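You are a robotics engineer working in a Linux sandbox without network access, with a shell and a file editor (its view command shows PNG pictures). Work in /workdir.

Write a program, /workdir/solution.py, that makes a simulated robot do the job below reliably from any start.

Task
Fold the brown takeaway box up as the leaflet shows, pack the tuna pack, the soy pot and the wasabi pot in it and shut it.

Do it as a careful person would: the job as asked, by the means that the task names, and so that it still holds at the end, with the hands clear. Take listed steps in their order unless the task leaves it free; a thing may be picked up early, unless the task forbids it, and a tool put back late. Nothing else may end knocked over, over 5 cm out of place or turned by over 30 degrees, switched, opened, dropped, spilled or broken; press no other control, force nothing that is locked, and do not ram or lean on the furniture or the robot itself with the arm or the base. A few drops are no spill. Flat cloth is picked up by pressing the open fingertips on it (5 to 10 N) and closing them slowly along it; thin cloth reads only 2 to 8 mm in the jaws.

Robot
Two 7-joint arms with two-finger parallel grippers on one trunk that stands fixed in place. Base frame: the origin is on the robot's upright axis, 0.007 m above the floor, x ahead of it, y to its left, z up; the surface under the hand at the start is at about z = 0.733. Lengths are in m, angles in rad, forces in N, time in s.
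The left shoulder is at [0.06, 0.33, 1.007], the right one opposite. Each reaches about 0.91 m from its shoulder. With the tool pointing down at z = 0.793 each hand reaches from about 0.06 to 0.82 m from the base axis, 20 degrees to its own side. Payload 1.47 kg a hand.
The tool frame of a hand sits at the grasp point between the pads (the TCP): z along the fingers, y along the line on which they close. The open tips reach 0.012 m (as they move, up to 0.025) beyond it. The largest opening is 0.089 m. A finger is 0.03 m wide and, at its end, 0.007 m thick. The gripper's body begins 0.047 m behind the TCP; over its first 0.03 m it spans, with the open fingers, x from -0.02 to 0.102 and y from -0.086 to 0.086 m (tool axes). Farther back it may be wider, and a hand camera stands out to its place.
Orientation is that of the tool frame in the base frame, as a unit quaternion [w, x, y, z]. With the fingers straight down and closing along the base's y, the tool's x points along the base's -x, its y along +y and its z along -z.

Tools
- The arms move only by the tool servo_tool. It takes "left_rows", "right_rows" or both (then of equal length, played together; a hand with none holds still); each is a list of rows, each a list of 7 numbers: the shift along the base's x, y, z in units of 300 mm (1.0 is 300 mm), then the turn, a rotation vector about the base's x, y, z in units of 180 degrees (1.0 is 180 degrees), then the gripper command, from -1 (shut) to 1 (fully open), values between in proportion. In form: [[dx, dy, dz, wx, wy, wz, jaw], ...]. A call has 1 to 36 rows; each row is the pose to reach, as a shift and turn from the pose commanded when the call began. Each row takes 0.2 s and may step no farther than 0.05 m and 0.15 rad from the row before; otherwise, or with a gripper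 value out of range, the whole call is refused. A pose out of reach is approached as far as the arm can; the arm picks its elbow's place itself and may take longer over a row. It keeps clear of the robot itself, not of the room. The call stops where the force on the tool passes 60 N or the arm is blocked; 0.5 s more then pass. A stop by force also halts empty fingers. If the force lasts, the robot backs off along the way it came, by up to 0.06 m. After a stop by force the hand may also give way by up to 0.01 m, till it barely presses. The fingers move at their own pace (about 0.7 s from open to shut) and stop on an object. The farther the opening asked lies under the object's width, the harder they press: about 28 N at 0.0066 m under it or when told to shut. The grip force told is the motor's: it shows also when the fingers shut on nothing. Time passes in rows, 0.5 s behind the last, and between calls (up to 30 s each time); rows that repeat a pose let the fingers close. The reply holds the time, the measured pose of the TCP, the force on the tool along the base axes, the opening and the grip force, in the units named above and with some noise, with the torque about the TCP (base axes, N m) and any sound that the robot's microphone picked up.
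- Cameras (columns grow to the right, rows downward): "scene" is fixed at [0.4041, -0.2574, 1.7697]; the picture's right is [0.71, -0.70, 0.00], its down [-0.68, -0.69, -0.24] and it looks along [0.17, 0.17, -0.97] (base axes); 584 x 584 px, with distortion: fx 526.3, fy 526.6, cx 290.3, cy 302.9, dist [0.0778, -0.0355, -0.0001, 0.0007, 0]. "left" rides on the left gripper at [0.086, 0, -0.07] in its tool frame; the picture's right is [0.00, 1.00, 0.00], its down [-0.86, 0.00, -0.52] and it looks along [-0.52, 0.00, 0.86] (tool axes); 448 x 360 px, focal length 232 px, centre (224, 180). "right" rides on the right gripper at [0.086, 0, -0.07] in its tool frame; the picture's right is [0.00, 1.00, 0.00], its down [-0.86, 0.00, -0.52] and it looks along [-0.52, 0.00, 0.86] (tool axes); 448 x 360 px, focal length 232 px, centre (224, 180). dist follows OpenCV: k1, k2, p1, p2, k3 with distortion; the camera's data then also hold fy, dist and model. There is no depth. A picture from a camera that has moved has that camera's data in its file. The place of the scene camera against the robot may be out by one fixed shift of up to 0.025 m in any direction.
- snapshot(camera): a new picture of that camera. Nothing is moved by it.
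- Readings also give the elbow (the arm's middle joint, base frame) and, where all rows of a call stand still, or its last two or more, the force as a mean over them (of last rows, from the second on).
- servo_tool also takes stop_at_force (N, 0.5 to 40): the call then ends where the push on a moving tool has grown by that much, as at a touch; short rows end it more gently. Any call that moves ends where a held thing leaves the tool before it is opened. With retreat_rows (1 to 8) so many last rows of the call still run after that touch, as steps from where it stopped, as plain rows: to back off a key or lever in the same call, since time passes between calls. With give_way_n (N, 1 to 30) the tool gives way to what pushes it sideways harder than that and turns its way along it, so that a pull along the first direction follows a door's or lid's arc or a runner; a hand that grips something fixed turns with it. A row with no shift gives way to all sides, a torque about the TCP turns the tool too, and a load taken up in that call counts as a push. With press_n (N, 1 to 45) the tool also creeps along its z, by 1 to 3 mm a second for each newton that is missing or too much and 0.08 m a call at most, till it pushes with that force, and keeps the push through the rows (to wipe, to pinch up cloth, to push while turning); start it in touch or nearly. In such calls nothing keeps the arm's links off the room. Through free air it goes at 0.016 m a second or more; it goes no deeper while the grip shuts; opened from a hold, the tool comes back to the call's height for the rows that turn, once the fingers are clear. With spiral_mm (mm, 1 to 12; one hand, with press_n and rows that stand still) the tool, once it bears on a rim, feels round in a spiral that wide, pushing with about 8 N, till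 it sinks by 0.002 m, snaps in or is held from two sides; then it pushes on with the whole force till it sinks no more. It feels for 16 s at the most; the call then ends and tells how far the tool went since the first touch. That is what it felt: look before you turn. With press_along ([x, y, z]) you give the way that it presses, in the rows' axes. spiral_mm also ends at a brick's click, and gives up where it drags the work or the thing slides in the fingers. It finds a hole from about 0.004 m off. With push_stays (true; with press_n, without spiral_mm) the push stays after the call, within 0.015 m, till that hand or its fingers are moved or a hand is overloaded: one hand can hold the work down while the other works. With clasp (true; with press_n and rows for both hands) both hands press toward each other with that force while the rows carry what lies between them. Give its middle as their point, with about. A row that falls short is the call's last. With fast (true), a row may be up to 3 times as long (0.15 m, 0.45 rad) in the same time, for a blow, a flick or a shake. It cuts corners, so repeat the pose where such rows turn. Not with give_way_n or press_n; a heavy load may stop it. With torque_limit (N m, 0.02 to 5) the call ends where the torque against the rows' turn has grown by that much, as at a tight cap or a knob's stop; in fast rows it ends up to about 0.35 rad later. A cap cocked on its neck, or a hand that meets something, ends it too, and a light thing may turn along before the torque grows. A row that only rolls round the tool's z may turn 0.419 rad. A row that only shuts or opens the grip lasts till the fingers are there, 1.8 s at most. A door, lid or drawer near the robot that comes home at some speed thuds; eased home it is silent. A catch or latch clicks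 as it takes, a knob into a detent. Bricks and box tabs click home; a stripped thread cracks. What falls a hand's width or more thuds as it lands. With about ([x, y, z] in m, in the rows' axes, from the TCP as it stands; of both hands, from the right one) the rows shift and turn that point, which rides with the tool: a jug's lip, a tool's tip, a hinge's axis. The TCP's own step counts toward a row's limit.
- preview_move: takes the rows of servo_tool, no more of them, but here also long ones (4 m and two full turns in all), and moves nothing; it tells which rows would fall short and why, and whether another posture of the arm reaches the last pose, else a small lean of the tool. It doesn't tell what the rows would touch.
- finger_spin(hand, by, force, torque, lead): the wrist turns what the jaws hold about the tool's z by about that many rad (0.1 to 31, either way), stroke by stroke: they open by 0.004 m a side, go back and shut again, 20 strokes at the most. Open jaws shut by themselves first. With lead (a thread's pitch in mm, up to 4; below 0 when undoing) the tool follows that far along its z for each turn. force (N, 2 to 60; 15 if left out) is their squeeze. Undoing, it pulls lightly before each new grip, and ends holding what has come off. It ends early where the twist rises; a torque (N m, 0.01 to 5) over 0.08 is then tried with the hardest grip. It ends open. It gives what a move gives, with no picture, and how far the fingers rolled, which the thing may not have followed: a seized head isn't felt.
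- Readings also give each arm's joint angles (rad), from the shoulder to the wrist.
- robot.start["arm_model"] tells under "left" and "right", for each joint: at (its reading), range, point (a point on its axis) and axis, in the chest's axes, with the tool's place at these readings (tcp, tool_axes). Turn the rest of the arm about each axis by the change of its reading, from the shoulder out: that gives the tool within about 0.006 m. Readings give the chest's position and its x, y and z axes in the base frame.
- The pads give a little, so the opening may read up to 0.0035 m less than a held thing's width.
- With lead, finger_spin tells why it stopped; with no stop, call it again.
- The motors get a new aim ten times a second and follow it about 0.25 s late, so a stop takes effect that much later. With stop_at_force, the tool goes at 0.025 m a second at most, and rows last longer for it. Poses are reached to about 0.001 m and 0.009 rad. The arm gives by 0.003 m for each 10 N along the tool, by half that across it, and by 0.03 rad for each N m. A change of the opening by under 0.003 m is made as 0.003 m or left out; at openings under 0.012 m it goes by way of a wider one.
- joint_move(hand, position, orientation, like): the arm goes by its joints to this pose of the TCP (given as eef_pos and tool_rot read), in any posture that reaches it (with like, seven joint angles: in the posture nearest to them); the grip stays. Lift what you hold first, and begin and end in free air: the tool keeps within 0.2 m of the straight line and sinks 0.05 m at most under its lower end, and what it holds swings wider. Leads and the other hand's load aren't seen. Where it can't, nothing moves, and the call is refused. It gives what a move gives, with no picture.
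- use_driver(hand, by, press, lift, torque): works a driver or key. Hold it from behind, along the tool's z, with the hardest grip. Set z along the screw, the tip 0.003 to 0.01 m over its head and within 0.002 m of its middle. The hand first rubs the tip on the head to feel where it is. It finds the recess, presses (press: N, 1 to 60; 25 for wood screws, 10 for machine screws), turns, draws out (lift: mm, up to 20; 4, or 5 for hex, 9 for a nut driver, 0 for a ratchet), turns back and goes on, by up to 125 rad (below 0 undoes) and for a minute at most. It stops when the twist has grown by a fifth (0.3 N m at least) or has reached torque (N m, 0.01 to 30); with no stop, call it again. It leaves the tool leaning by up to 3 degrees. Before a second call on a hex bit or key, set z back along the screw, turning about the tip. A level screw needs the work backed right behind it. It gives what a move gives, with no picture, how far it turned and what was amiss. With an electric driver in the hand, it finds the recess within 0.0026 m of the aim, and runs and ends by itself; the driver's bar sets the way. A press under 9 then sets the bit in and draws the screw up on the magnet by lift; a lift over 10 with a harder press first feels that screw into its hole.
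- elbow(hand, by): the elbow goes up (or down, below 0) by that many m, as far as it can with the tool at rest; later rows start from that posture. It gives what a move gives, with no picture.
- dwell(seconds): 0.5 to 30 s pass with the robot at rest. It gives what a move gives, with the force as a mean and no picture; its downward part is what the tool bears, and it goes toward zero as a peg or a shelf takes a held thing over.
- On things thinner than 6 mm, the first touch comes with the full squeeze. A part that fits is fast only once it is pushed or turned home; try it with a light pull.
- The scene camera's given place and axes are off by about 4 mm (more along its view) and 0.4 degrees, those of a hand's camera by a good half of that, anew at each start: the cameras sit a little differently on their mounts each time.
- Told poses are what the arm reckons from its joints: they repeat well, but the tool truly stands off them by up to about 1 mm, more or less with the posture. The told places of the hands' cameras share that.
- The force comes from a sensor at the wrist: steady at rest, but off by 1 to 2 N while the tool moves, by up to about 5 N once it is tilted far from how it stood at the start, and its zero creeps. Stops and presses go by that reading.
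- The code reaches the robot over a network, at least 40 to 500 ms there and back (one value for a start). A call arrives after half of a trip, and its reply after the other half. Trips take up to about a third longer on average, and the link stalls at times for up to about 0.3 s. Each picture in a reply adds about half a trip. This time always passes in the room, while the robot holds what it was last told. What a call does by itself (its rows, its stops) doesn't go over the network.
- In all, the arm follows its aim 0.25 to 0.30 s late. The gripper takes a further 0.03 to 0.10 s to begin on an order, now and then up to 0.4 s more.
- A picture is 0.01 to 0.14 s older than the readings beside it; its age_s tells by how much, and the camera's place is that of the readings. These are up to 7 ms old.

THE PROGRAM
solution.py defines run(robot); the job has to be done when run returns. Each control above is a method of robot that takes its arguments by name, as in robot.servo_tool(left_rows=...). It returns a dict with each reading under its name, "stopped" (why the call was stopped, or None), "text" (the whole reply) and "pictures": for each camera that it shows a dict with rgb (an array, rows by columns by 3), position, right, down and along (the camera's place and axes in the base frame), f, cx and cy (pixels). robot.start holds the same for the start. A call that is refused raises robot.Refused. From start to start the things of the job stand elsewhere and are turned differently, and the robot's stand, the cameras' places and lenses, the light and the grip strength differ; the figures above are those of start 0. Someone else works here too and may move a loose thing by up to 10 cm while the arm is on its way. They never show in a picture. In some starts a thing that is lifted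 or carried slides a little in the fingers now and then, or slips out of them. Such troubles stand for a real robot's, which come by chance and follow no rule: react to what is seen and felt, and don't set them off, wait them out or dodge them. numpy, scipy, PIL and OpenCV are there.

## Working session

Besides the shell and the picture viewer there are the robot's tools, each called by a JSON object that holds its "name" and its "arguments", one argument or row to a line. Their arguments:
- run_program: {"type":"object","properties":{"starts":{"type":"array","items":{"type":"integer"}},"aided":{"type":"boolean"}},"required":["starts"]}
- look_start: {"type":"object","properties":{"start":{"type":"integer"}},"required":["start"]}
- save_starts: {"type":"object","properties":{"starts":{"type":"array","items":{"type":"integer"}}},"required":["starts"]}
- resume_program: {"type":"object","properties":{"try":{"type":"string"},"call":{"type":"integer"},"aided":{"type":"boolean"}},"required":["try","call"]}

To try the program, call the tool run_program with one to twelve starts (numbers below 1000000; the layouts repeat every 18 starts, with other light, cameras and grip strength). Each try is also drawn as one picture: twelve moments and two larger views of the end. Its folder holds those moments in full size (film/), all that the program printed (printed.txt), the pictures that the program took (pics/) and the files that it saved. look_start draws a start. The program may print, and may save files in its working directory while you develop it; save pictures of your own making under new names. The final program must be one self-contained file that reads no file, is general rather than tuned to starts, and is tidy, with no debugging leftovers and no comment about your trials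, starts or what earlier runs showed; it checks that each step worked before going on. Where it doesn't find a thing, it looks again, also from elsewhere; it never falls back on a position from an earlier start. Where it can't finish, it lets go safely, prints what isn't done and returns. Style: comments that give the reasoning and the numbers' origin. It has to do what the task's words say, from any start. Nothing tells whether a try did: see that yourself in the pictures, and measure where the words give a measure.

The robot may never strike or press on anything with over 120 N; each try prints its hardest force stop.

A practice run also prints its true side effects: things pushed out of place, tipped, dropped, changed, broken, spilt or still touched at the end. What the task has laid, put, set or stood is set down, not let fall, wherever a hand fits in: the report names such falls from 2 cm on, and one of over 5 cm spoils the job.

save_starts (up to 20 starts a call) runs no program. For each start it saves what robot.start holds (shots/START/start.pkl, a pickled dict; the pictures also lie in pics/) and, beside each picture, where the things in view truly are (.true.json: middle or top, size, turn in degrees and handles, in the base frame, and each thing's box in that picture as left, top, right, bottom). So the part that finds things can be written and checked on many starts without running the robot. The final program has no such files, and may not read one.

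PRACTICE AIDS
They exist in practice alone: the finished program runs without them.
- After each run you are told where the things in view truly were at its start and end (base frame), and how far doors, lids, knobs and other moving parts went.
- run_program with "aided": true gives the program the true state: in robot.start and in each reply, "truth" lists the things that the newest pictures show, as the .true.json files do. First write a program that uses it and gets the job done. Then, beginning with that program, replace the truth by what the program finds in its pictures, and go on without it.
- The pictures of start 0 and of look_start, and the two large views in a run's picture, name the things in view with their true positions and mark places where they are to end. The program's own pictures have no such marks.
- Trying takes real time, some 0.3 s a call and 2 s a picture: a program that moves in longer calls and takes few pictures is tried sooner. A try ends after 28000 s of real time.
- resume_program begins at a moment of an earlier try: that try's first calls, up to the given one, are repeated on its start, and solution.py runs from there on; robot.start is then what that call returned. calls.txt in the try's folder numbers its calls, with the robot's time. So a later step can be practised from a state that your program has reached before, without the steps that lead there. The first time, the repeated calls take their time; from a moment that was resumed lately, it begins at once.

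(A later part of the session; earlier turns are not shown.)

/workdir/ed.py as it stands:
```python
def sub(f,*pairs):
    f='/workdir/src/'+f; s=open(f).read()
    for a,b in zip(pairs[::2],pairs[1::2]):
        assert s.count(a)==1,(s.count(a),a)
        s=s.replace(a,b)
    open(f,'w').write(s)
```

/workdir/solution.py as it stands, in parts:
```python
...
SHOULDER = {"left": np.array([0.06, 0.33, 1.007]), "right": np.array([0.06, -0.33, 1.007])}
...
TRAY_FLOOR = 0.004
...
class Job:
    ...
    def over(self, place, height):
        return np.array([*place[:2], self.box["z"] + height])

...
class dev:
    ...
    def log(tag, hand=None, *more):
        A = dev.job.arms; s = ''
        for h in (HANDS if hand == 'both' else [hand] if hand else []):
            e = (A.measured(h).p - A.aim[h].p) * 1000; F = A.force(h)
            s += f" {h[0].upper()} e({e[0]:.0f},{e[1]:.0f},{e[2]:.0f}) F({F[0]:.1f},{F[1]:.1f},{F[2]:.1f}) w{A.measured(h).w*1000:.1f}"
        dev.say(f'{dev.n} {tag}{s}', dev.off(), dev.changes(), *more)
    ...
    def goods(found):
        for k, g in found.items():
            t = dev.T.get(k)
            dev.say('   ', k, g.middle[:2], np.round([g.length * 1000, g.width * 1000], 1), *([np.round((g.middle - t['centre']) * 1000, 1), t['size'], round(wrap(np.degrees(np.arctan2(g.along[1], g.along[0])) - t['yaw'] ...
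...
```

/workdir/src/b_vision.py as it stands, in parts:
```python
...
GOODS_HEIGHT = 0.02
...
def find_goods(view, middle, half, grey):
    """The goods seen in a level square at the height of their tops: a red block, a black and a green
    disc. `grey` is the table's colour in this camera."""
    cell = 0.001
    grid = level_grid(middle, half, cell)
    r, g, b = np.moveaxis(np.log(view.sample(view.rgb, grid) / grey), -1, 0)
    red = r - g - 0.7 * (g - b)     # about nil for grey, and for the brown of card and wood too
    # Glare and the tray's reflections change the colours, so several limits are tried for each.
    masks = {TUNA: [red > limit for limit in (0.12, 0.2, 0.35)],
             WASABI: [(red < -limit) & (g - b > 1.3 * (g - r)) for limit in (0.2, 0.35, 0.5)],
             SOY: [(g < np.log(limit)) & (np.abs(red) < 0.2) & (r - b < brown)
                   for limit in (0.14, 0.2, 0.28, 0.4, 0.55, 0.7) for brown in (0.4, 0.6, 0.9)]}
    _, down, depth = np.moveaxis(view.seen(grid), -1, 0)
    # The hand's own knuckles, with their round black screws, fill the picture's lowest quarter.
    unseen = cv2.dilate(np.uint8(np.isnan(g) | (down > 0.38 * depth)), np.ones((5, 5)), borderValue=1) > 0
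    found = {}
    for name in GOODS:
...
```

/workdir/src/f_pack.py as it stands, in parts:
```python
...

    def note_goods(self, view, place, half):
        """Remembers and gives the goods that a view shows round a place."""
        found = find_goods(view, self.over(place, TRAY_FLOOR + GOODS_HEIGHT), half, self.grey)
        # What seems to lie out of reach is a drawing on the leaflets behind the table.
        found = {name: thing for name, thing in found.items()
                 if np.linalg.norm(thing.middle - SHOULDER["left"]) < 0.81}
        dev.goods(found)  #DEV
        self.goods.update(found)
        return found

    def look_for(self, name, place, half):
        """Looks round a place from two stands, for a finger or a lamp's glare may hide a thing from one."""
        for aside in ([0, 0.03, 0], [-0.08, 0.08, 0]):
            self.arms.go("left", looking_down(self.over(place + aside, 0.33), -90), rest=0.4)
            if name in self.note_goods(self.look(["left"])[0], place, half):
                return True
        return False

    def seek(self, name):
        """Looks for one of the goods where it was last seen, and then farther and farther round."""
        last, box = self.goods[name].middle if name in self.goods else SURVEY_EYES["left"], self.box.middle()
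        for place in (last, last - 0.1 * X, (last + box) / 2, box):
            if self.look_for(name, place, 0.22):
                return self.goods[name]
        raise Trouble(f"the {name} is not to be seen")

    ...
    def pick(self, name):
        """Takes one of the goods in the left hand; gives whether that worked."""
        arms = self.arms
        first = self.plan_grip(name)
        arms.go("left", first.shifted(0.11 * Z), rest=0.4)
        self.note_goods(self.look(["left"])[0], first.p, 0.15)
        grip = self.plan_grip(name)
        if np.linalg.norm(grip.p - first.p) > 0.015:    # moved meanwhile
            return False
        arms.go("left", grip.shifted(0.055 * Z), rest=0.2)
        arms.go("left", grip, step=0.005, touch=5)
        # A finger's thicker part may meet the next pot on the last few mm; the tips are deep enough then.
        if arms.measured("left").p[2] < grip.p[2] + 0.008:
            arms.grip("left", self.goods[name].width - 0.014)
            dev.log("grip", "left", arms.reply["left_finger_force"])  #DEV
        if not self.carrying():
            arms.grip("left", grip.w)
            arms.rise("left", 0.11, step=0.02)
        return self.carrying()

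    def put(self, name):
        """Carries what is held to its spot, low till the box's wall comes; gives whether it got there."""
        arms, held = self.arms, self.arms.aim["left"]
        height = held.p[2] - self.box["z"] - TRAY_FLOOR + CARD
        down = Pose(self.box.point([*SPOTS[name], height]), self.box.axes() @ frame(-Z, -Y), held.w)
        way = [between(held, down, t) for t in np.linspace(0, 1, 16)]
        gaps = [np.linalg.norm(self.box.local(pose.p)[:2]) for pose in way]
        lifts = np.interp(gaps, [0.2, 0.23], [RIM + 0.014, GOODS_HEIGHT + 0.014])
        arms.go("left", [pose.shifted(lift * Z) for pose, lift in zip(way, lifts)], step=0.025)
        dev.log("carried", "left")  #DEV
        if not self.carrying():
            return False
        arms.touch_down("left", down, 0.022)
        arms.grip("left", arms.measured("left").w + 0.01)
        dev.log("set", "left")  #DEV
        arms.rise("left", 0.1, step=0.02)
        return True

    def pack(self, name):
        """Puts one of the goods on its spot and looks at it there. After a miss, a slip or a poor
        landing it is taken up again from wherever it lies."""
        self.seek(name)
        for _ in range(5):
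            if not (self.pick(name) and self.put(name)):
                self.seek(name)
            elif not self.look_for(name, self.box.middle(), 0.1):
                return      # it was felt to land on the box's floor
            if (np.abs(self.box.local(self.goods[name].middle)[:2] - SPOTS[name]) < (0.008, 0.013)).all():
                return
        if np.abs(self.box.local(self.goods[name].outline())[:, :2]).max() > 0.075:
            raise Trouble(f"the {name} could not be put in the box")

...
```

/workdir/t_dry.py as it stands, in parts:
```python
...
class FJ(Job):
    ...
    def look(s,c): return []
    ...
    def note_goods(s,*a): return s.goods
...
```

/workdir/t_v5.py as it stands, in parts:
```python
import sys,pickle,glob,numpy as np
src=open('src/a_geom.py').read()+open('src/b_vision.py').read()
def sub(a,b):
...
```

```bash
cd /workdir && cat src/e_fold.py
```

```text
    # ---------------------------------------------------------------------------- folding

    def hold(self, hand, x, y, R, w=0.0, force=20):
        """Pins the card to the table with the lowest part of the fingertips."""
        spot = -np.sign(np.round(R[2, :2], 2)) * [0.011, w / 2 + FINGER_THICK]
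        self.arms.press(hand, self.at([x, y, CARD], R, w, spot), force)

    def pinch(self, hand, name, thick=CARD):
        """Shuts the jaws on card, and gives the hand's pose."""
        if not 0.001 < self.arms.grip(hand, 0) - (thick - CARD) < 0.006:
            raise Trouble(f"the jaws did not close on the {name}")
        return self.arms.aim[hand]

    def peel_blank(self):
        """Nothing gets under flat card. So the near side is pinned while a pad, pushing on the far
        edge, lifts the rest of the blank by friction: that creases the near side enough to leave
        its edge in the air."""
        arms, push = self.arms, 12
        pinning, pad = rot(Z, 30) @ LEFT_HOLDING, leaning(X, 3.5, -Y)
        edge = self.at([SIDE_X + WALL + 0.005, 0, 0], pad, 0.08, (0, -0.04))
        arms.move({"left": self.at([-0.108, 0, 0.1], pinning), "right": edge.shifted(0.07 * Z)})
        self.hold("left", -0.111, 0.006, pinning)
        arms.touch_down("right", edge, 0.006)
        across = self.way(X)
        arms.go("right", arms.aim["right"].shifted(-0.007 * across), step=0.004, rest=0.2)
        pinned = arms.aim["left"]
        arms.push({"right": -push * across - 2 * Z, "left": 0.6 * push * across - 22 * Z})
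        dev.log("peel push", "both")  #DEV
        radius = 2 * SIDE_X + WALL - (arms.measured("right").p - arms.aim["right"].p) @ across
        crease = arms.aim["right"].shifted(-radius * across)
        way = [arms.aim["right"].shifted(z * Z) for z in (0.002, 0.005, 0.01)]
        for angle in (15, 30, 44):
            way += [crease.shifted(radius * raised(across, a)) for a in (angle - 7, angle)]
            arms.go("right", way, step=0.015)
            way, felt = [], arms.force("right") @ raised(across, angle)
            dev.log(f"peel {angle}", "right")  #DEV
            if felt < 1:        # the edge has slipped off the pad
                break
            radius -= (push - felt) / STIFFNESS
        arms.go("right", crease.shifted(radius * raised(across, angle)), rest=2)
        arms.go("right", [crease.shifted(radius * raised(across, angle * k)) for k in (0.8, 0.6, 0.4)], step=0.03)
        arms.move({"right": arms.aim["right"].shifted(0.025 * across), "left": pinned}, step=0.008, rest=0.2)
        arms.rise("left", 0.03, step=0.01)
        arms.move({"left": self.at([-0.1, 0.02, 0.08], pinning),
                   "right": self.at([0.05, -0.2, 0.14], RIGHT_UPRIGHT)})
        self.expect(12, 10, "near side")

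    def bend(self, crease, outward, depth, camera, start, peak, w=0.0):
        """The right hand gets under a panel's raised edge and pushes the panel over to `peak`
        degrees: with the pad of its outer finger if `w` opens it, else with the shut fingers."""
        R = leaning(outward, 15, camera)
        spot = (0, np.sign(R[:, 1] @ outward) * (w / 2 if w else -FINGER_THICK))
        floor = 0.0015 if w else 0.0035     # of the pushing edge, when the fingers skim the table
        lever = depth - 0.012               # hands and box give about 1 mm a newton, the crease takes 5 N

        def at(out, z):
            return self.at([*crease, z] + outward * out, R, w, spot)

        def pushing(angle):
            return at(lever * cosd(angle) + CARD / 2 * sind(angle),
                      max(floor, lever * sind(angle) + CARD / 2 * (1 - cosd(angle))))

        arms = self.arms
        arms.go("right", [at(depth + 0.015, depth + 0.015), at(depth + 0.012, floor + 0.012)], rest=0.4)
        arms.tare("right")
        way = [at(depth + 0.008, floor)] + [pushing(a) for a in range(start, 81, 10)]
        arms.go("right", way, step=0.005, rest=0.2)
        dev.log("bend 80", "both")  #DEV
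        if np.linalg.norm(arms.force("right")) > 12:    # going on would crush the card
            raise Trouble("the fingers are caught on a panel's edge")
        arms.go("right", [pushing(a) for a in np.linspace(80, peak, 9)], step=0.008, rest=0.4)
        for _ in range(2):      # makes up for the arm's give; a crease takes its set in some seconds
            missing = np.clip(pushing(peak).p - arms.measured("right").p, -0.006, 0.006)
            arms.go("right", arms.aim["right"].shifted(missing), step=0.003, rest=0.4 if w else 2)
        dev.log("bend peak", "both")  #DEV
        if not w and np.linalg.norm(arms.force("right")) < 1.2:
            raise Trouble("a panel slipped from the fingers")
        way = [pushing(a) for a in np.linspace(peak, 60, 5)] + [at(0.025 + w / 2, depth + 0.02)]
        arms.go("right", way, step=0.015)
        dev.log("bend rest")  #DEV

    def stand_side(self, side):
        """Bends a side whose edge is in the air till it stands by itself. On the way its ears
        meet the flat walls and are levered outward."""
        name, ears = SIDE_NAME[side] + " side", [f"{SIDE_NAME[side]} {end} ear" for end in ("front", "back")]
        self.hold("left", -side * 0.04, -0.004, LEFT_HOLDING, force=26)
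        self.locate()
        if self.box[name] < 4:
            raise Trouble(f"the {name} still lies flat")
        # Only a pad is sharp enough to get under a low edge; only shut fingers are stiff enough to go on.
        self.bend((side * SIDE_X, -0.02), side * X, WALL, -Y, 0, 90, w=0.04)
        self.bend((side * SIDE_X, -0.02), side * X, WALL, -Y, 20, 156)
        self.arms.move({
            "left": [self.arms.relaxed("left").shifted(0.03 * Z), self.at([0, 0.05, 0.1], LEFT_HOLDING, 0.05)],
            "right": [self.at(p, RIGHT_UPRIGHT) for p in ([side * 0.12, -0.12, 0.1], [0.08, -0.16, 0.12])]})
        self.expect(-15, 15, *ears)
        if not self.folded(87, 6, name):
            raise Trouble(f"the {name} did not come up")

    def fold_near_side(self):
        """The first fold; once this side stands, the jaws have a hold on the blank."""
        if self.box["near side"] < 8:
            self.peel_blank()
        self.arms.move({"left": self.at([0.04, 0, 0.05], LEFT_HOLDING),
                        "right": self.at([-0.13, -0.16, 0.1], RIGHT_UPRIGHT)})
        self.stand_side(NEAR)

    def swing(self, hand, path, angle):
        """One hand has the near side in its jaws and swings the blank up along `path` against a
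        panel that the other pins, which leaves that panel with its edge in the air."""
        arms, other = self.arms, HANDS[hand == "left"]
        grip = self.pinch(hand, "near side")
        arms.go(hand, [path(grip, a) for a in np.linspace(0, angle, 10)], rest=2)
        dev.log("swing", "both")  #DEV
        arms.go(hand, [path(grip, a) for a in np.linspace(angle, 0.45 * angle, 4)])
        arms.move({hand: [path(grip, a) for a in np.linspace(0.45 * angle, 0, 5)],
                   other: [arms.relaxed(other).shifted(z * Z) for z in np.linspace(0, 0.035, 5)]})
        arms.grip(hand, 0.04)
        dev.log("swung")  #DEV

    def crease_far_side(self):
        """The right hand pins the far side while the left one swings the floor up against it."""
        arms = self.arms
        jaws = rot(Y, -15) @ leaning(Y, 30, -Y)
        arms.go("left", self.at([-0.105, 0.055, 0.08], jaws, 0.05))
        arms.go("right", self.at([0.108, -0.05, 0.06], RIGHT_HOLDING))
        self.hold("right", 0.108, -0.05, RIGHT_HOLDING)
        arms.go("left", self.at([-0.093, 0.03, 0.025], jaws, 0.04))
        near, far = (self.box.point([side * SIDE_X, 0, CARD / 2]) for side in (NEAR, FAR))
        axis = self.way(Y)

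        def path(grip, angle):      # the hand turns less than the floor, to stay off the other one
            return grip.swung(near, axis, 0.4 * angle).shifted(far + rot(axis, angle) @ (near - far) - near)

        self.swing("left", path, 50)
        self.expect(20, 10, "far side")
        self.expect(78, 8, "near side")
        arms.go("left", self.at([-0.105, 0.055, 0.08], jaws, 0.04))

    def fold_far_side(self):
        """Stands the far side up, after creasing it if its edge is too low for a pad to get under."""
        if self.box["far side"] < 8:
            self.crease_far_side()
        self.arms.move({"left": self.at([-0.04, 0.02, 0.09], LEFT_HOLDING),
                        "right": self.at([0.14, -0.12, 0.11], RIGHT_UPRIGHT)})
        self.stand_side(FAR)
        self.expect(81, 8, "far side")

    def fold_ear(self, hand, side, end, R, start, peak):
        """Sweeps an ear round its upright crease with shut fingers."""
        half_x, half_y = np.abs(R[:2, :2]) @ [FINGER_WIDE, FINGER_THICK]

        def pushing(angle):     # the fingers' nearest corner lies on the ear, 42 mm from its crease
            x = 0.091 - 0.042 * sind(angle) + half_x * np.clip(2 * cosd(angle), -1, 1)
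            y = EAR_Y + 0.042 * cosd(angle) + (half_y + CARD / 2) * np.clip(2 * sind(angle), 0, 1)
            return self.at([side * x, end * y, 0.03], R)

        self.arms.go(hand, [pushing(start).shifted(0.05 * Z), pushing(start)], rest=0.2)
        self.arms.go(hand, [pushing(a) for a in np.linspace(start, peak, 16)], step=0.01, rest=4)
        dev.log("ear peak")  #DEV
        way = [pushing(a) for a in np.linspace(peak, 70, 5)]
        self.arms.go(hand, way + [way[-1].shifted(0.05 * Z)], step=0.02)
        dev.log("ear rest")  #DEV
        name = f"{SIDE_NAME[side]} {'front' if end > 0 else 'back'} ear"
        if not self.folded(0.6 * peak, 8, name):
            raise Trouble(f"the {name} did not fold in")

    def fold_back_ears(self):
        """The left hand pins the floor, with open jaws so that it cannot turn; the right one folds."""
        arms = self.arms
        arms.go("left", self.at([0, 0.05, 0.1], LEFT_HOLDING, 0.06))
        self.hold("left", 0, 0.048, LEFT_HOLDING, 0.06)
        arms.go("right", self.at([0.13, -0.2, 0.12], RIGHT_FOLDING))
        self.locate()
        for side in (FAR, NEAR):
            self.fold_ear("right", side, -1, RIGHT_FOLDING, -45, 140)
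        arms.rise("left", 0.04)
        arms.go("left", self.at([0, 0.13, 0.1], LEFT_HOLDING, 0.06))

    def hold_floor(self):
        """The right hand pins the floor from the lid's end, unless it does so already."""
        arms = self.arms
        if arms.force("right")[2] < 10:
            arms.move({"left": self.at([0.02, 0.19, 0.12], LEFT_FOLDING),
                       "right": self.at([0, -0.04, 0.09], RIGHT_HOLDING, 0.06)})
            self.hold("right", 0, -0.05, RIGHT_HOLDING, 0.06)
            self.locate()

    def fold_front_ears(self):
        """As for the back ears, with the hands' parts exchanged."""
        self.hold_floor()
        for side in (FAR, NEAR):
            self.fold_ear("left", side, 1, LEFT_FOLDING, -45, 140)
        self.arms.rise("right", 0.04)

    def crease_front(self):
        """The left hand pins the front wall while the right one swings the floor up against it."""
        arms = self.arms
        arms.move({"left": self.at([-0.02, 0.15, 0.1], LEFT_HOLDING),
                   "right": [self.at([x, -0.07, 0.09], RIGHT_HOLDING, 0.05) for x in (0, -0.09)]})
        self.locate()
        self.hold("left", -0.02, 0.143, LEFT_HOLDING)
        arms.go("right", self.at([-SIDE_X, -0.05, 0.025], RIGHT_HOLDING, 0.05))
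        crease, axis = self.box.point([0, END_Y, CARD / 2]), self.way(-X)
        self.swing("right", lambda grip, angle: grip.swung(crease, axis, angle), 38)
        self.expect(12, 6, "front")
        arms.go("right", self.at([-0.09, -0.07, 0.09], RIGHT_HOLDING, 0.05))
        self.hold_floor()
        if self.box["front"] < 4:
            raise Trouble("the front wall still lies flat")

    def right_sides(self):
        """A worn crease stays wherever it is left within some degrees, and the sides have been
        pulled outward since; the front wall only locks over upright ones."""
        self.hold_floor()
        for side in (FAR, NEAR):
            def at(out, z):
                return self.at([side * (SIDE_X + CARD / 2 + FINGER_WIDE + out), 0.04, z], leaning(Y, 30, X))

            self.arms.go("left", [at(0.025, 0.085), at(0.025, 0.03)])
            self.arms.go("left", at(-0.003, 0.03), step=0.008, rest=2)
            dev.log("nudge", "left")  #DEV
            self.arms.go("left", [at(0.01, 0.03), at(0.01, 0.085)], step=0.02)
        self.expect(87, 5, "near side", "far side")
        self.arms.go("left", self.at([0, 0.2, 0.12], LEFT_FOLDING))
        self.locate()

    def raise_front(self):
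        """Lifts the front wall and folds its upper part in over the ears."""
        R = leaning(Y, 15, X)

        def at(out, z):
            return self.at([0, END_Y + out, z], R, 0, (0, FINGER_THICK))

        def pushing(angle):
            lever = np.interp(angle, [20, 60], [0.1, 0.092])
            return at(lever * cosd(angle) + CARD / 2 * sind(angle),
                      max(0.005, lever * sind(angle) + CARD / 2 * (1 - cosd(angle))))

        arms = self.arms
        self.hold_floor()
        arms.go("left", [at(0.12, 0.1), at(0.12, 0.008)])
        arms.go("left", [pushing(a) for a in range(0, 91, 10)], step=0.008)
        dev.log("front 90", "left")  #DEV
        over = [at(-0.044 * sind(a) + CARD / 2 * cosd(a), 0.0535 + 0.04 * cosd(a)) for a in (23, 35, 53, 65)]
        # Pressed down close behind the wall's top, the first of its two creases takes a set too,
        # which later holds the tabs down. The ears have to be pressed level for that.
        flat = [at(-0.03, 0.064), at(-0.022, 0.058), at(-0.021, 0.053), at(-0.021, 0.045)]
        arms.go("left", over, step=0.005)
        dev.log("over", "left")  #DEV
        arms.go("left", flat, step=0.004, rest=0.4)
        for _ in range(5):      # makes up for the arm's give where the creases are stiff
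            high = np.clip(arms.measured("left").p[2] - at(0, RIM + 0.001).p[2], 0, 0.002)
            arms.go("left", arms.aim["left"].shifted(-2 * high * Z), step=0.002, rest=0.6)
        dev.log("flat", "left")  #DEV
        arms.go("left", [at(-0.025, 0.07), at(0, 0.09), at(0.07, 0.09)], step=0.015)
        dev.log("rest")  #DEV
        self.expect(50, 15, "front", "top")
        self.expect(5, 20, "inner")

    def roll_inner_wall(self):
        """The open jaws roll the inner wall down over the ears and squeeze it home."""
        def outer_pad(out, z, lean, w):
            return self.at([0, END_Y + CARD / 2 + out, z], leaning(Y, lean, X), w, (0, -w / 2))

        arms = self.arms
        self.hold_floor()
        arms.go("left", [outer_pad(0.1, 0.07, 52, 0.055), outer_pad(0.085, 0.04, 52, 0.055)])
        roll = [(0.03, 0.04, 52, 0.055), (0.002, 0.04, 52, 0.055), (0.001, 0.04, 25, 0.05),
                (0.001, 0.038, 0, 0.045), (0.001, 0.025, 0, 0.037), (0.001, 0.013, 0, 0.028)]
        arms.go("left", [outer_pad(*pose) for pose in roll], step=0.008, turn=0.1)
        dev.log("roll", "left")  #DEV
        arms.go("left", outer_pad(0, 0.009, 0, 0.02), rest=0.4)
        dev.log("squeeze", "left")  #DEV
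        arms.go("left", outer_pad(-0.007, 0.009, 0, 0), rest=0.4)
        dev.log("squeeze", "left", arms.reply["left_finger_force"])  #DEV
        arms.rise("right", 0.02)
        dev.log("free", "left")  #DEV
        for force in (45, 60):
            if arms.measured("left").w > 0.012:
                arms.squeeze("left", force)
                dev.log(f"squeeze {force}", "left")  #DEV
        self.expect(50, 20, "inner")    # as it rests if it springs out again
        if arms.measured("left").w > 0.012:
            raise Trouble("the inner wall would not go home")
        arms.grip("left", 0.03)
        arms.rise("left", 0.07)

    def press_front(self, pose, force):
        """Presses on the front wall's top. The arm yields a little sideways, and takes the box along."""
        self.arms.press("left", pose, force, 0.012)
        self.box.slide(self.arms.measured("left").p - pose.p)

    def lock_front(self):
        """With the inner wall down, pressing on the top drives its two tabs home, each with a click."""
        self.roll_inner_wall()
        for force in (40, 50):
            self.press_front(self.at([0, 0.087, RIM], LEFT_UPRIGHT), force)
            dev.log("seat", "left")  #DEV
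            self.arms.rise("left", 0.03)
            if self.arms.clicks >= 2:
                break
        else:
            raise Trouble("the tabs did not click into their slots")
        self.expect(90, 1, "front", "near side", "far side", "near front ear", "far front ear")
        self.expect(93, 3, "top")
        self.expect(87, 3, "inner")

    def grip_front(self):
        """The left hand takes the box by its front wall, unless it has it already."""
        if self.arms.aim["left"].w > 0 or self.arms.measured("left").w < 2 * CARD:
            self.arms.go("left", [self.at([0, 0.088, z], LEFT_UPRIGHT, 0.04) for z in (0.08, 0.08, 0.08, 0.014)])
        return self.pinch("left", "front wall", 3 * CARD)

    def bring_box_near(self):
        """With the front wall up there is room to draw the box to where the left hand reaches its lid."""
        arms = self.arms
        grip = self.grip_front()
        arms.rise("right", 0.06)
        arms.go("right", self.at([0, -0.2, 0.14], RIGHT_FOLDING))
        self.draw_box(grip)
        self.locate()

    def refold_back_ears(self):
        """Now that the sides no longer yield, the back ears can be bent far enough to clear the back wall."""
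        self.grip_front()
        for side in (FAR, NEAR):
            self.fold_ear("right", side, -1, RIGHT_FOLDING, 55, 150)

    def crease_lid(self):
        """The left hand tips the box on to its front edge, which lifts the lid off the table. The
        right one twists the wings, then takes the flap, raises the back wall by it and twists it."""
        arms, grip, tip = self.arms, self.grip_front(), 35
        across, foot = self.way(X), self.box.point([0, END_Y + CARD / 2, 0])
        hinge, sag = np.array([0, -END_Y, CARD / 2]), self.box["back"] - 2

        def tipped(pose, angle=tip):
            return pose.swung(foot, -across, angle)

        def on_lid(x, out, w, slant=0, rise=sag):
            along = raised(-Y, rise)
            return self.at(hinge + x * X + out * along, frame(-along * cosd(slant) - X * sind(slant), X), w)

        def on_flap(rise, fold):
            crease = self.box.point(hinge + (WALL + LID) * raised(-Y, rise))
            return on_lid(0, 0.235, 0, rise=rise).swung(crease, -across, fold)

        def twist_wing(side, slant, peak):
            arms.go("right", [tipped(on_lid(side * 0.108, out, 0.07, slant)) for out in (0.29, 0.186)], step=0.03)
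            self.pinch("right", SIDE_NAME[side] + " wing")
            wing, crease = on_lid(side * 0.108, 0.186, 0, slant), self.box.point(hinge + side * WING_X * X)
            axis = side * self.way(raised(-Y, sag))
            twist = [tipped(wing.swung(crease, axis, a)) for a in np.linspace(0, peak, 9)]
            arms.go("right", twist, rest=2)
            dev.log("wing twist", "right")  #DEV
            arms.go("right", twist[:3:-1])
            arms.grip("right", 0.03)
            arms.go("right", arms.aim["right"].shifted(0.105 * self.way(raised(-Y, tip + sag))))

        angles = np.linspace(tip, 0, 8)
        arms.go("right", [self.at([-0.05, -0.12, 0.18], RIGHT_FOLDING), tipped(on_lid(0.11, 0.31, 0.07))])
        try:
            arms.go("left", [tipped(grip, a) for a in angles[::-1]])
            twist_wing(FAR, 0, 60)
            twist_wing(NEAR, -20, 104)      # no farther than it will be tucked, so that it stays springy
            arms.go("right", [tipped(on_lid(0, out, 0.07)) for out in (0.29, 0.235)], step=0.03)
            self.pinch("right", "flap")
        except Trouble:     # the tipped box must not be let go in the air
            arms.grip("right", 0.07)
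            arms.go("right", arms.aim["right"].shifted(-0.1 * arms.aim["right"].R[:, 2]))
            arms.go("left", [tipped(grip, a) for a in angles])
            raise
        # The box is set down again while the lid stays in the air, held by its flap.
        flap = [tipped(on_flap(np.interp(a, [0, tip], [tip, sag + 2]), -4), a) for a in angles]
        arms.move({"left": [tipped(grip, a) for a in angles], "right": flap}, step=0.02)
        arms.go("right", [on_flap(a, -4) for a in np.linspace(tip, 93, 8)], step=0.03, rest=4)
        dev.log("back up", "right")  #DEV
        arms.go("right", [on_flap(a, 0) for a in np.linspace(93, 25, 8)], step=0.03)
        twist = [on_flap(25, a) for a in np.linspace(0, 60, 7)]
        arms.go("right", twist, step=0.025, rest=2)
        kept = arms.measured("right").w > 0.001
        arms.go("right", twist[:2:-1])
        arms.grip("right", 0.05)
        arms.go("right", arms.aim["right"].shifted(-0.06 * arms.aim["right"].R[:, 2]))
        arms.grip("left", 0.04)
        arms.move({"left": self.at([0, 0.1, 0.14], LEFT_UPRIGHT, 0.04),
                   "right": self.at([0.1, -0.36, 0.22], RIGHT_UPRIGHT)})
        dev.log("lid creased")  #DEV
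        self.expect(25, 10, "back")
        self.expect(-2, 3, "lid")
        self.expect(30, 8, "far wing", "flap")
        self.expect(54, 8, "near wing")
        self.locate()
        if not kept or self.box["back"] < 8:
            raise Trouble("the flap slipped out of the jaws")

    def fold_wing_and_flap(self):
        """With the lid pinned to the table, the far wing is bent till it rests a few degrees past
        square and so passes inside the rim unaided. The flap is left short of square, and springy."""
        arms = self.arms
        arms.go("left", [self.at([0, -0.05, 0.14], LEFT_HOLDING), self.at([-0.02, -0.19, 0.11], LEFT_HOLDING)])
        self.hold("left", -0.02, -0.182, LEFT_HOLDING)
        dev.log("lid held", "left")  #DEV
        self.bend((WING_X, -0.255), X, TUCK, -Y, 0, 165)
        arms.go("right", self.at([0.1, -0.38, 0.09], RIGHT_UPRIGHT))
        self.bend((0, -(END_Y + WALL + LID)), -Y, TUCK, X, 0, 128)
        arms.go("right", arms.aim["right"].shifted(0.15 * Z - 0.05 * self.way(Y)))
        arms.rise("left", 0.15, step=0.02)
        arms.go("left", self.at([0, 0.1, 0.18], LEFT_HOLDING))
        arms.unwind("right", self.at([0, -0.38, 0.26], RIGHT_FOLDING))
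        self.expect(75, 6, "flap")
        if not self.folded(96, 6, "far wing"):
            raise Trouble("the far wing did not fold")
```

```bash
cd /workdir && cat > /tmp/e.py <<'EOF'
from ed import sub
sub('f_pack.py',
'''    def note_goods(self, view, place, half):
        """Remembers and gives the goods that a view shows round a place."""
        found = find_goods(view, self.over(place, TRAY_FLOOR + GOODS_HEIGHT), half, self.grey)
        # What seems to lie out of reach is a drawing on the leaflets behind the table.
        found = {name: thing for name, thing in found.items()
                 if np.linalg.norm(thing.middle - SHOULDER["left"]) < 0.81}
''',
'''    def note_goods(self, view, place, half, sought=None):
        """Remembers and gives the goods that a view shows round a place."""
        def likely(name, middle):
            # Before the table's edge lies the floor, and beyond reach the leaflets with their drawings.
            on_table = (middle[0] > self.front[0] + self.front[1] * middle[1]
                        and np.linalg.norm(middle - SHOULDER["left"]) < 0.81)
            # What the robot has not handled is moved by 0.1 m at most.
            known = name != sought and name in self.goods
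            return on_table and not (known and np.linalg.norm(middle - self.goods[name].middle) > 0.12)

        found = find_goods(view, self.over(place, TRAY_FLOOR + GOODS_HEIGHT), half, self.grey)
        found = {name: thing for name, thing in found.items() if likely(name, thing.middle)}
''',
'''self.note_goods(self.look(["left"])[0], place, half):''',
'''self.note_goods(self.look(["left"])[0], place, half, name):''',
'''self.note_goods(self.look(["left"])[0], first.p, 0.15)''',
'''self.note_goods(self.look(["left"])[0], first.p, 0.15, name)''',
'''        dev.log("set", "left")  #DEV
''',
'''        dev.log("set", "left")  #DEV
        middle = self.over(down.p, TRAY_FLOOR + GOODS_HEIGHT)
        self.goods[name] = self.goods[name]._replace(middle=middle, along=down.R[:, 0])
''',
'''            if not (self.pick(name) and self.put(name)):
                self.seek(name)
''',
'''            if not (self.pick(name) and self.put(name)):
                print(f"The {name} is not in the hand; looking for it again.")
                self.seek(name)
''')
sub('b_vision.py',
'''    # Glare and the tray's reflections change the colours, so several limits are tried for each.
''',
'''    # Glare and the tray's reflections change the colours, so several limits are tried for each:
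    # the soy pot's lid shows anything from dark brown to grey.
''',
'''a red block, a black and a green''','''a red block, a dark and a green''')
EOF
PYTHONPATH=. python3 /tmp/e.py && ./mk final && grep -n "dev\b\|DEV" solution.py; awk 'length>115' solution.py; wc -l solution.py; python3 -m pyflakes solution.py; cat t_dry.py | head -40
```

```text
1498 solution.py
# dry run: records the poses of all steps, for reach checks
import pickle,sys,glob,collections
src=''.join(open(f).read() for f in sorted(glob.glob('src/[a-y]*.py')))
exec(''.join(l for l in src.splitlines(True) if not l.rstrip().endswith('#DEV')))
np.set_printoptions(precision=3,suppress=True,linewidth=200)
WR=within_reach
if __name__=='__main__': within_reach=lambda h,p:p
LAY=pickle.load(open('lay.pkl','rb'))
SH={'left':np.array([0.06,0.33,1.007]),'right':np.array([0.06,-0.33,1.007])}
def stretch_(h,P):
    d=P.p-P.R[:,2]*0.247-SH[h]; a=d@P.R[:,2]; r=np.sqrt(d@d-a*a); return np.hypot(a,r-0.076)
class FA(Arms):
    def __init__(s):
        s.aim={h:Pose(np.array([0.42,y,1.04]),frame(-Z,-X),0.088) for h,y in zip(HANDS,(.17,-.2))}; s.told=dict(s.aim); s.clicks=2; s.rec=[]; s.F={h:np.zeros(3) for h in HANDS}; s.step=''; s.held={}
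    def measured(s,h): return s.aim[h].opened(max(s.aim[h].w,s.held.get(h,0)))
    def force(s,h): return s.F[h]+[1.3,0,1.3]
    def tare(s,h): pass
    def play(s,rows,touch):
        f=sys._getframe(); chain=[]
        while f:
            if isinstance(f.f_locals.get('self'),Job): chain.append(f'{f.f_code.co_name}:{f.f_lineno-f.f_code.co_firstlineno}')
            f=f.f_back
        for r in rows:
            for h in HANDS:
                if np.linalg.norm(r[h].p-s.aim[h].p)>1e-6: s.rec.append((s.step,chain[0],h,r[h])); s.F[h]=np.zeros(3)
                if r[h].w>0: s.held[h]=0
            s.aim=dict(r)
        s.told=dict(s.aim); return len(rows),''
    def push(s,F): s.F.update({h:-f for h,f in F.items()})
    def touch_down(s,h,pose,above=0.015): s.go(h,[pose.shifted(above*Z),pose]); return 0
    def press(s,h,pose,force=20,above=0.015): s.go(h,[pose.shifted(above*Z),pose.shifted(-force/1400*Z),pose]); s.F[h]=force*Z
    def unwind(s,h,pose): s.aim[h]=s.told[h]=pose; s.rec.append((s.step,'unwind',h,pose))
    def squeeze(s,h,f): pass
class FJ(Job):
    def __init__(s,L):
        global Arms
        A=Arms; Arms=lambda r:FA(); Job.__init__(s,None); Arms=A
        s.box.update({k:L[k] for k in ('x','y','z','yaw')}); s.front=L['front']; s.tray_y=L['tray_y']; s.L=L
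        s.goods={k:Thing(np.array(t['centre']),rot(Z,t['yaw'])@X,*t['size'][:2]) for k,t in L['T'].items() if k in GOODS}
        if hasattr(s,'note_tray'): s.note_tray()
python3.13: No module named pyflakes
```

{"name": "run_program", "arguments": {
  "starts": [4007,4008,4009,4010,4011,4012,4013,4014,4015,4016,4017,4018]
}}

```text
start 4007: the program ran to its end; ended at 853 s after 422 calls; force stops 0; side effects: none; picture: runs/084_start4007/film.png
truly, at the start (base frame, m): brown takeaway box middle [0.596, -0.29, 0.735], turned -167.0 degrees; tuna pack middle [0.689, 0.234, 0.748], turned 161.0 degrees; brown takeaway box inside top [0.596, -0.292, 0.736], turned -167.0 degrees; soy pot middle [0.663, 0.161, 0.747], turned 161.0 degrees; wasabi pot middle [0.636, 0.084, 0.747], turned 161.0 degrees; worn burr middle [0.541, 0.518, 0.747], turned -89.0 degrees; spares dish middle [0.541, 0.518, 0.739], turned -89.0 degrees; brown takeaway box right front ear middle [0.46, -0.201, 0.735], turned to -0.0 degrees (shut 90.0, open 0.0); grinder nut middle [0.624, 0.394, 0.894], turned -89.0 degrees; grinder head middle [0.624, 0.394, 0.865], turned -89.0 degrees; brown takeaway box right side middle [0.486, -0.315, 0.735], turned to 0.0 degrees (shut 90.0, open 0.0); brown takeaway box front wall middle [0.569, -0.176, 0.735], turned to 0.1 degrees (shut 90.0, open 0.0); brown takeaway box wall top middle [0.563, -0.148, 0.735], turned to 0.0 degrees (shut 90.0, open 0.0); grinder barrel middle [0.624, 0.394, 0.802], turned -89.0 degrees; brown takeaway box inner wall middle [0.557, -0.12, 0.735], turned to 0.0 degrees (shut 90.0, open 0.0); scrap dish middle [0.691, 0.521, 0.739], turned -89.0 degrees
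truly, at the end (base frame, m): brown takeaway box middle [0.504, -0.141, 0.735], turned 180.0 degrees; brown takeaway box inside top [0.504, -0.143, 0.736], turned 180.0 degrees; brown takeaway box wall top middle [0.504, -0.052, 0.786], turned to 94.9 degrees (shut 90.0, open 0.0); brown takeaway box front wall middle [0.504, -0.049, 0.761], turned to 89.5 degrees (shut 90.0, open 0.0); brown takeaway box inner wall middle [0.504, -0.056, 0.76], turned to 84.3 degrees (shut 90.0, open 0.0); brown takeaway box lid flap middle [0.504, -0.06, 0.758], turned to 86.2 degrees (shut 90.0, open 0.0); brown takeaway box back wall middle [0.503, -0.233, 0.761], turned to 88.5 degrees (shut 90.0, open 0.0); brown takeaway box left back ear middle [0.561, -0.227, 0.76], turned to 94.2 degrees (shut 90.0, open 0.0); brown takeaway box lid middle [0.503, -0.147, 0.783], turned to 93.7 degrees (shut 90.0, open 0.0); order tray middle [0.663, 0.161, 0.738], turned 161.0 degrees; brown takeaway box right lid wing middle [0.421, -0.144, 0.763], turned to 88.0 degrees (shut 90.0, open 0.0); brown takeaway box left lid wing middle [0.583, -0.145, 0.763], turned to 96.8 degrees (shut 90.0, open 0.0); brown takeaway box right side middle [0.417, -0.141, 0.761], turned to 89.9 degrees (shut 90.0, open 0.0); brown takeaway box left side middle [0.59, -0.141, 0.761], turned to 90.0 degrees (shut 90.0, open 0.0); grinder head middle [0.624, 0.394, 0.865], turned -89.0 degrees; grinder nut middle [0.624, 0.394, 0.894], turned -89.0 degrees
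truly, parts that move: brown takeaway box right front ear turns from 90 (shut) to 0 (open) degrees: -0 at the start, -57.7 to 141 on the way, 89.6 at the end; brown takeaway box right side turns from 90 (shut) to 0 (open) degrees: 0 at the start, 0 to 154.7 on the way, 89.9 at the end; brown takeaway box front wall turns from 90 (shut) to 0 (open) degrees: 0.1 at the start, -0.7 to 90.9 on the way, 89.5 at the end; brown takeaway box wall top turns from 90 (shut) to 0 (open) degrees: 0 at the start, 0 to 97.6 on the way, 94.9 at the end; brown takeaway box inner wall turns from 90 (shut) to 0 (open) degrees: 0 at the start, 0 to 99.8 on the way, 84.3 at the end; brown takeaway box right back ear turns from 90 (shut) to 0 (open) degrees: 0.1 at the start, -57.6 to 160.4 on the way, 93.2 at the end; brown takeaway box back wall turns from 90 (shut) to 0 (open) degrees: 0 at the start, 0 to 90.6 on the way, 88.5 at the end; brown takeaway box left back ear turns from 90 (shut) to 0 (open) degrees: 0.1 at the start, -60.2 to 162.5 on the way, 94.2 at the end
Trouble: the near side did not come up
The box is folded, packed and shut.

start 4008: the program ran to its end; ended at 882 s after 392 calls; force stops 0; side effects: none; picture: runs/084_start4008/film.png
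truly, at the start (base frame, m): brown takeaway box middle [0.513, -0.016, 0.747], turned -148.0 degrees; tuna pack middle [0.498, 0.293, 0.759], turned -80.0 degrees; brown takeaway box inside top [0.514, -0.017, 0.748], turned -148.0 degrees; soy pot middle [0.572, 0.306, 0.759], turned -80.0 degrees; wasabi pot middle [0.648, 0.32, 0.759], turned -80.0 degrees; grinder nut middle [0.463, 0.527, 0.896], turned -82.0 degrees; grinder head middle [0.463, 0.527, 0.868], turned -82.0 degrees; grinder barrel middle [0.463, 0.527, 0.81], turned -82.0 degrees; order tray middle [0.572, 0.306, 0.75], turned -80.0 degrees; grinder foot middle [0.463, 0.527, 0.821], turned -82.0 degrees; brown takeaway box right side middle [0.417, -0.074, 0.747], turned to 0.0 degrees (shut 90.0, open 0.0); brown takeaway box inner wall middle [0.421, 0.133, 0.747], turned to 0.0 degrees (shut 90.0, open 0.0); brown takeaway box left front ear middle [0.547, 0.143, 0.747], turned to -0.0 degrees (shut 90.0, open 0.0); brown takeaway box right front ear middle [0.356, 0.026, 0.747], turned to -0.0 degrees (shut 90.0, open 0.0); brown takeaway box wall top middle [0.436, 0.109, 0.747], turned to 0.0 degrees (shut 90.0, open 0.0); brown takeaway box front wall middle [0.452, 0.084, 0.747], turned to 0.1 degrees (shut 90.0, open 0.0)
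truly, at the end (base frame, m): brown takeaway box middle [0.464, -0.132, 0.747], turned 179.0 degrees; brown takeaway box inside top [0.464, -0.134, 0.748], turned 179.0 degrees; brown takeaway box wall top middle [0.466, -0.044, 0.798], turned to 94.9 degrees (shut 90.0, open 0.0); brown takeaway box front wall middle [0.467, -0.041, 0.773], turned to 89.5 degrees (shut 90.0, open 0.0); brown takeaway box inner wall middle [0.466, -0.048, 0.772], turned to 84.3 degrees (shut 90.0, open 0.0); brown takeaway box lid flap middle [0.466, -0.051, 0.77], turned to 87.8 degrees (shut 90.0, open 0.0); brown takeaway box back wall middle [0.462, -0.224, 0.773], turned to 89.8 degrees (shut 90.0, open 0.0); brown takeaway box left back ear middle [0.52, -0.22, 0.772], turned to 93.4 degrees (shut 90.0, open 0.0); brown takeaway box lid middle [0.464, -0.137, 0.795], turned to 92.4 degrees (shut 90.0, open 0.0); brown takeaway box right side middle [0.378, -0.13, 0.773], turned to 89.8 degrees (shut 90.0, open 0.0); brown takeaway box right lid wing middle [0.381, -0.133, 0.775], turned to 88.0 degrees (shut 90.0, open 0.0); brown takeaway box left lid wing middle [0.544, -0.137, 0.775], turned to 96.4 degrees (shut 90.0, open 0.0); brown takeaway box left side middle [0.551, -0.135, 0.773], turned to 89.8 degrees (shut 90.0, open 0.0); order tray middle [0.572, 0.306, 0.75], turned -80.0 degrees; box leaflet middle [0.881, 0.16, 0.878], turned -82.0 degrees
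truly, parts that move: brown takeaway box right side turns from 90 (shut) to 0 (open) degrees: 0 at the start, 0 to 154.1 on the way, 89.8 at the end; brown takeaway box inner wall turns from 90 (shut) to 0 (open) degrees: 0 at the start, 0 to 101.5 on the way, 84.3 at the end; brown takeaway box left front ear turns from 90 (shut) to 0 (open) degrees: -0 at the start, -48.3 to 139.2 on the way, 89.6 at the end; brown takeaway box right front ear turns from 90 (shut) to 0 (open) degrees: -0 at the start, -56.4 to 141.4 on the way, 89.6 at the end; brown takeaway box wall top turns from 90 (shut) to 0 (open) degrees: 0 at the start, 0 to 97 on the way, 94.9 at the end; brown takeaway box front wall turns from 90 (shut) to 0 (open) degrees: 0.1 at the start, -0.4 to 91 on the way, 89.5 at the end; brown takeaway box left side turns from 90 (shut) to 0 (open) degrees: 0 at the start, 0 to 152.2 on the way, 89.8 at the end; brown takeaway box right back ear turns from 90 (shut) to 0 (open) degrees: 0.1 at the start, -56.4 to 158.9 on the way, 92.7 at the end
The box is folded, packed and shut.

start 4009: the program ran to its end; ended at 845 s after 387 calls; force stops 0; side effects: none; picture: runs/084_start4009/film.png
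truly, at the start (base frame, m): brown takeaway box middle [0.631, -0.21, 0.74], turned 172.0 degrees; tuna pack middle [0.681, 0.206, 0.753], turned 136.0 degrees; brown takeaway box inside top [0.631, -0.212, 0.742], turned 172.0 degrees; soy pot middle [0.634, 0.157, 0.753], turned 136.0 degrees; wasabi pot middle [0.585, 0.105, 0.753], turned 136.0 degrees; brown takeaway box right side middle [0.52, -0.195, 0.74], turned to -0.0 degrees (shut 90.0, open 0.0); brown takeaway box right front ear middle [0.536, -0.079, 0.74], turned to 0.0 degrees (shut 90.0, open 0.0); brown takeaway box right back ear middle [0.504, -0.311, 0.74], turned to 0.1 degrees (shut 90.0, open 0.0); grinder nut middle [0.621, 0.372, 0.897], turned -89.0 degrees; brown takeaway box front wall middle [0.647, -0.094, 0.74], turned to 0.1 degrees (shut 90.0, open 0.0); brown takeaway box wall top middle [0.651, -0.066, 0.741], turned to 0.0 degrees (shut 90.0, open 0.0); grinder head middle [0.621, 0.372, 0.868], turned -89.0 degrees; brown takeaway box inner wall middle [0.655, -0.038, 0.741], turned to 0.0 degrees (shut 90.0, open 0.0); brown takeaway box back wall middle [0.615, -0.327, 0.74], turned to 0.1 degrees (shut 90.0, open 0.0); grinder barrel middle [0.621, 0.372, 0.807], turned -89.0 degrees; brown takeaway box right lid wing middle [0.498, -0.427, 0.74], turned to 0.0 degrees (shut 90.0, open 0.0)
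truly, at the end (base frame, m): brown takeaway box middle [0.505, -0.139, 0.74], turned -180.0 degrees; brown takeaway box inside top [0.505, -0.141, 0.742], turned -180.0 degrees; brown takeaway box wall top middle [0.505, -0.05, 0.791], turned to 94.6 degrees (shut 90.0, open 0.0); brown takeaway box front wall middle [0.505, -0.047, 0.766], turned to 89.5 degrees (shut 90.0, open 0.0); brown takeaway box inner wall middle [0.505, -0.054, 0.766], turned to 84.6 degrees (shut 90.0, open 0.0); brown takeaway box lid flap middle [0.505, -0.059, 0.764], turned to 85.4 degrees (shut 90.0, open 0.0); order tray middle [0.634, 0.157, 0.743], turned 136.0 degrees; brown takeaway box back wall middle [0.505, -0.232, 0.766], turned to 87.8 degrees (shut 90.0, open 0.0); brown takeaway box left back ear middle [0.563, -0.227, 0.766], turned to 90.6 degrees (shut 90.0, open 0.0); brown takeaway box lid middle [0.505, -0.146, 0.788], turned to 94.4 degrees (shut 90.0, open 0.0); brown takeaway box right side middle [0.419, -0.139, 0.766], turned to 89.7 degrees (shut 90.0, open 0.0); brown takeaway box left side middle [0.592, -0.139, 0.766], turned to 89.8 degrees (shut 90.0, open 0.0); brown takeaway box left lid wing middle [0.585, -0.143, 0.768], turned to 96.7 degrees (shut 90.0, open 0.0); brown takeaway box right lid wing middle [0.423, -0.143, 0.768], turned to 87.9 degrees (shut 90.0, open 0.0); grinder head middle [0.621, 0.372, 0.868], turned -89.0 degrees; grinder nut middle [0.621, 0.372, 0.897], turned -89.0 degrees
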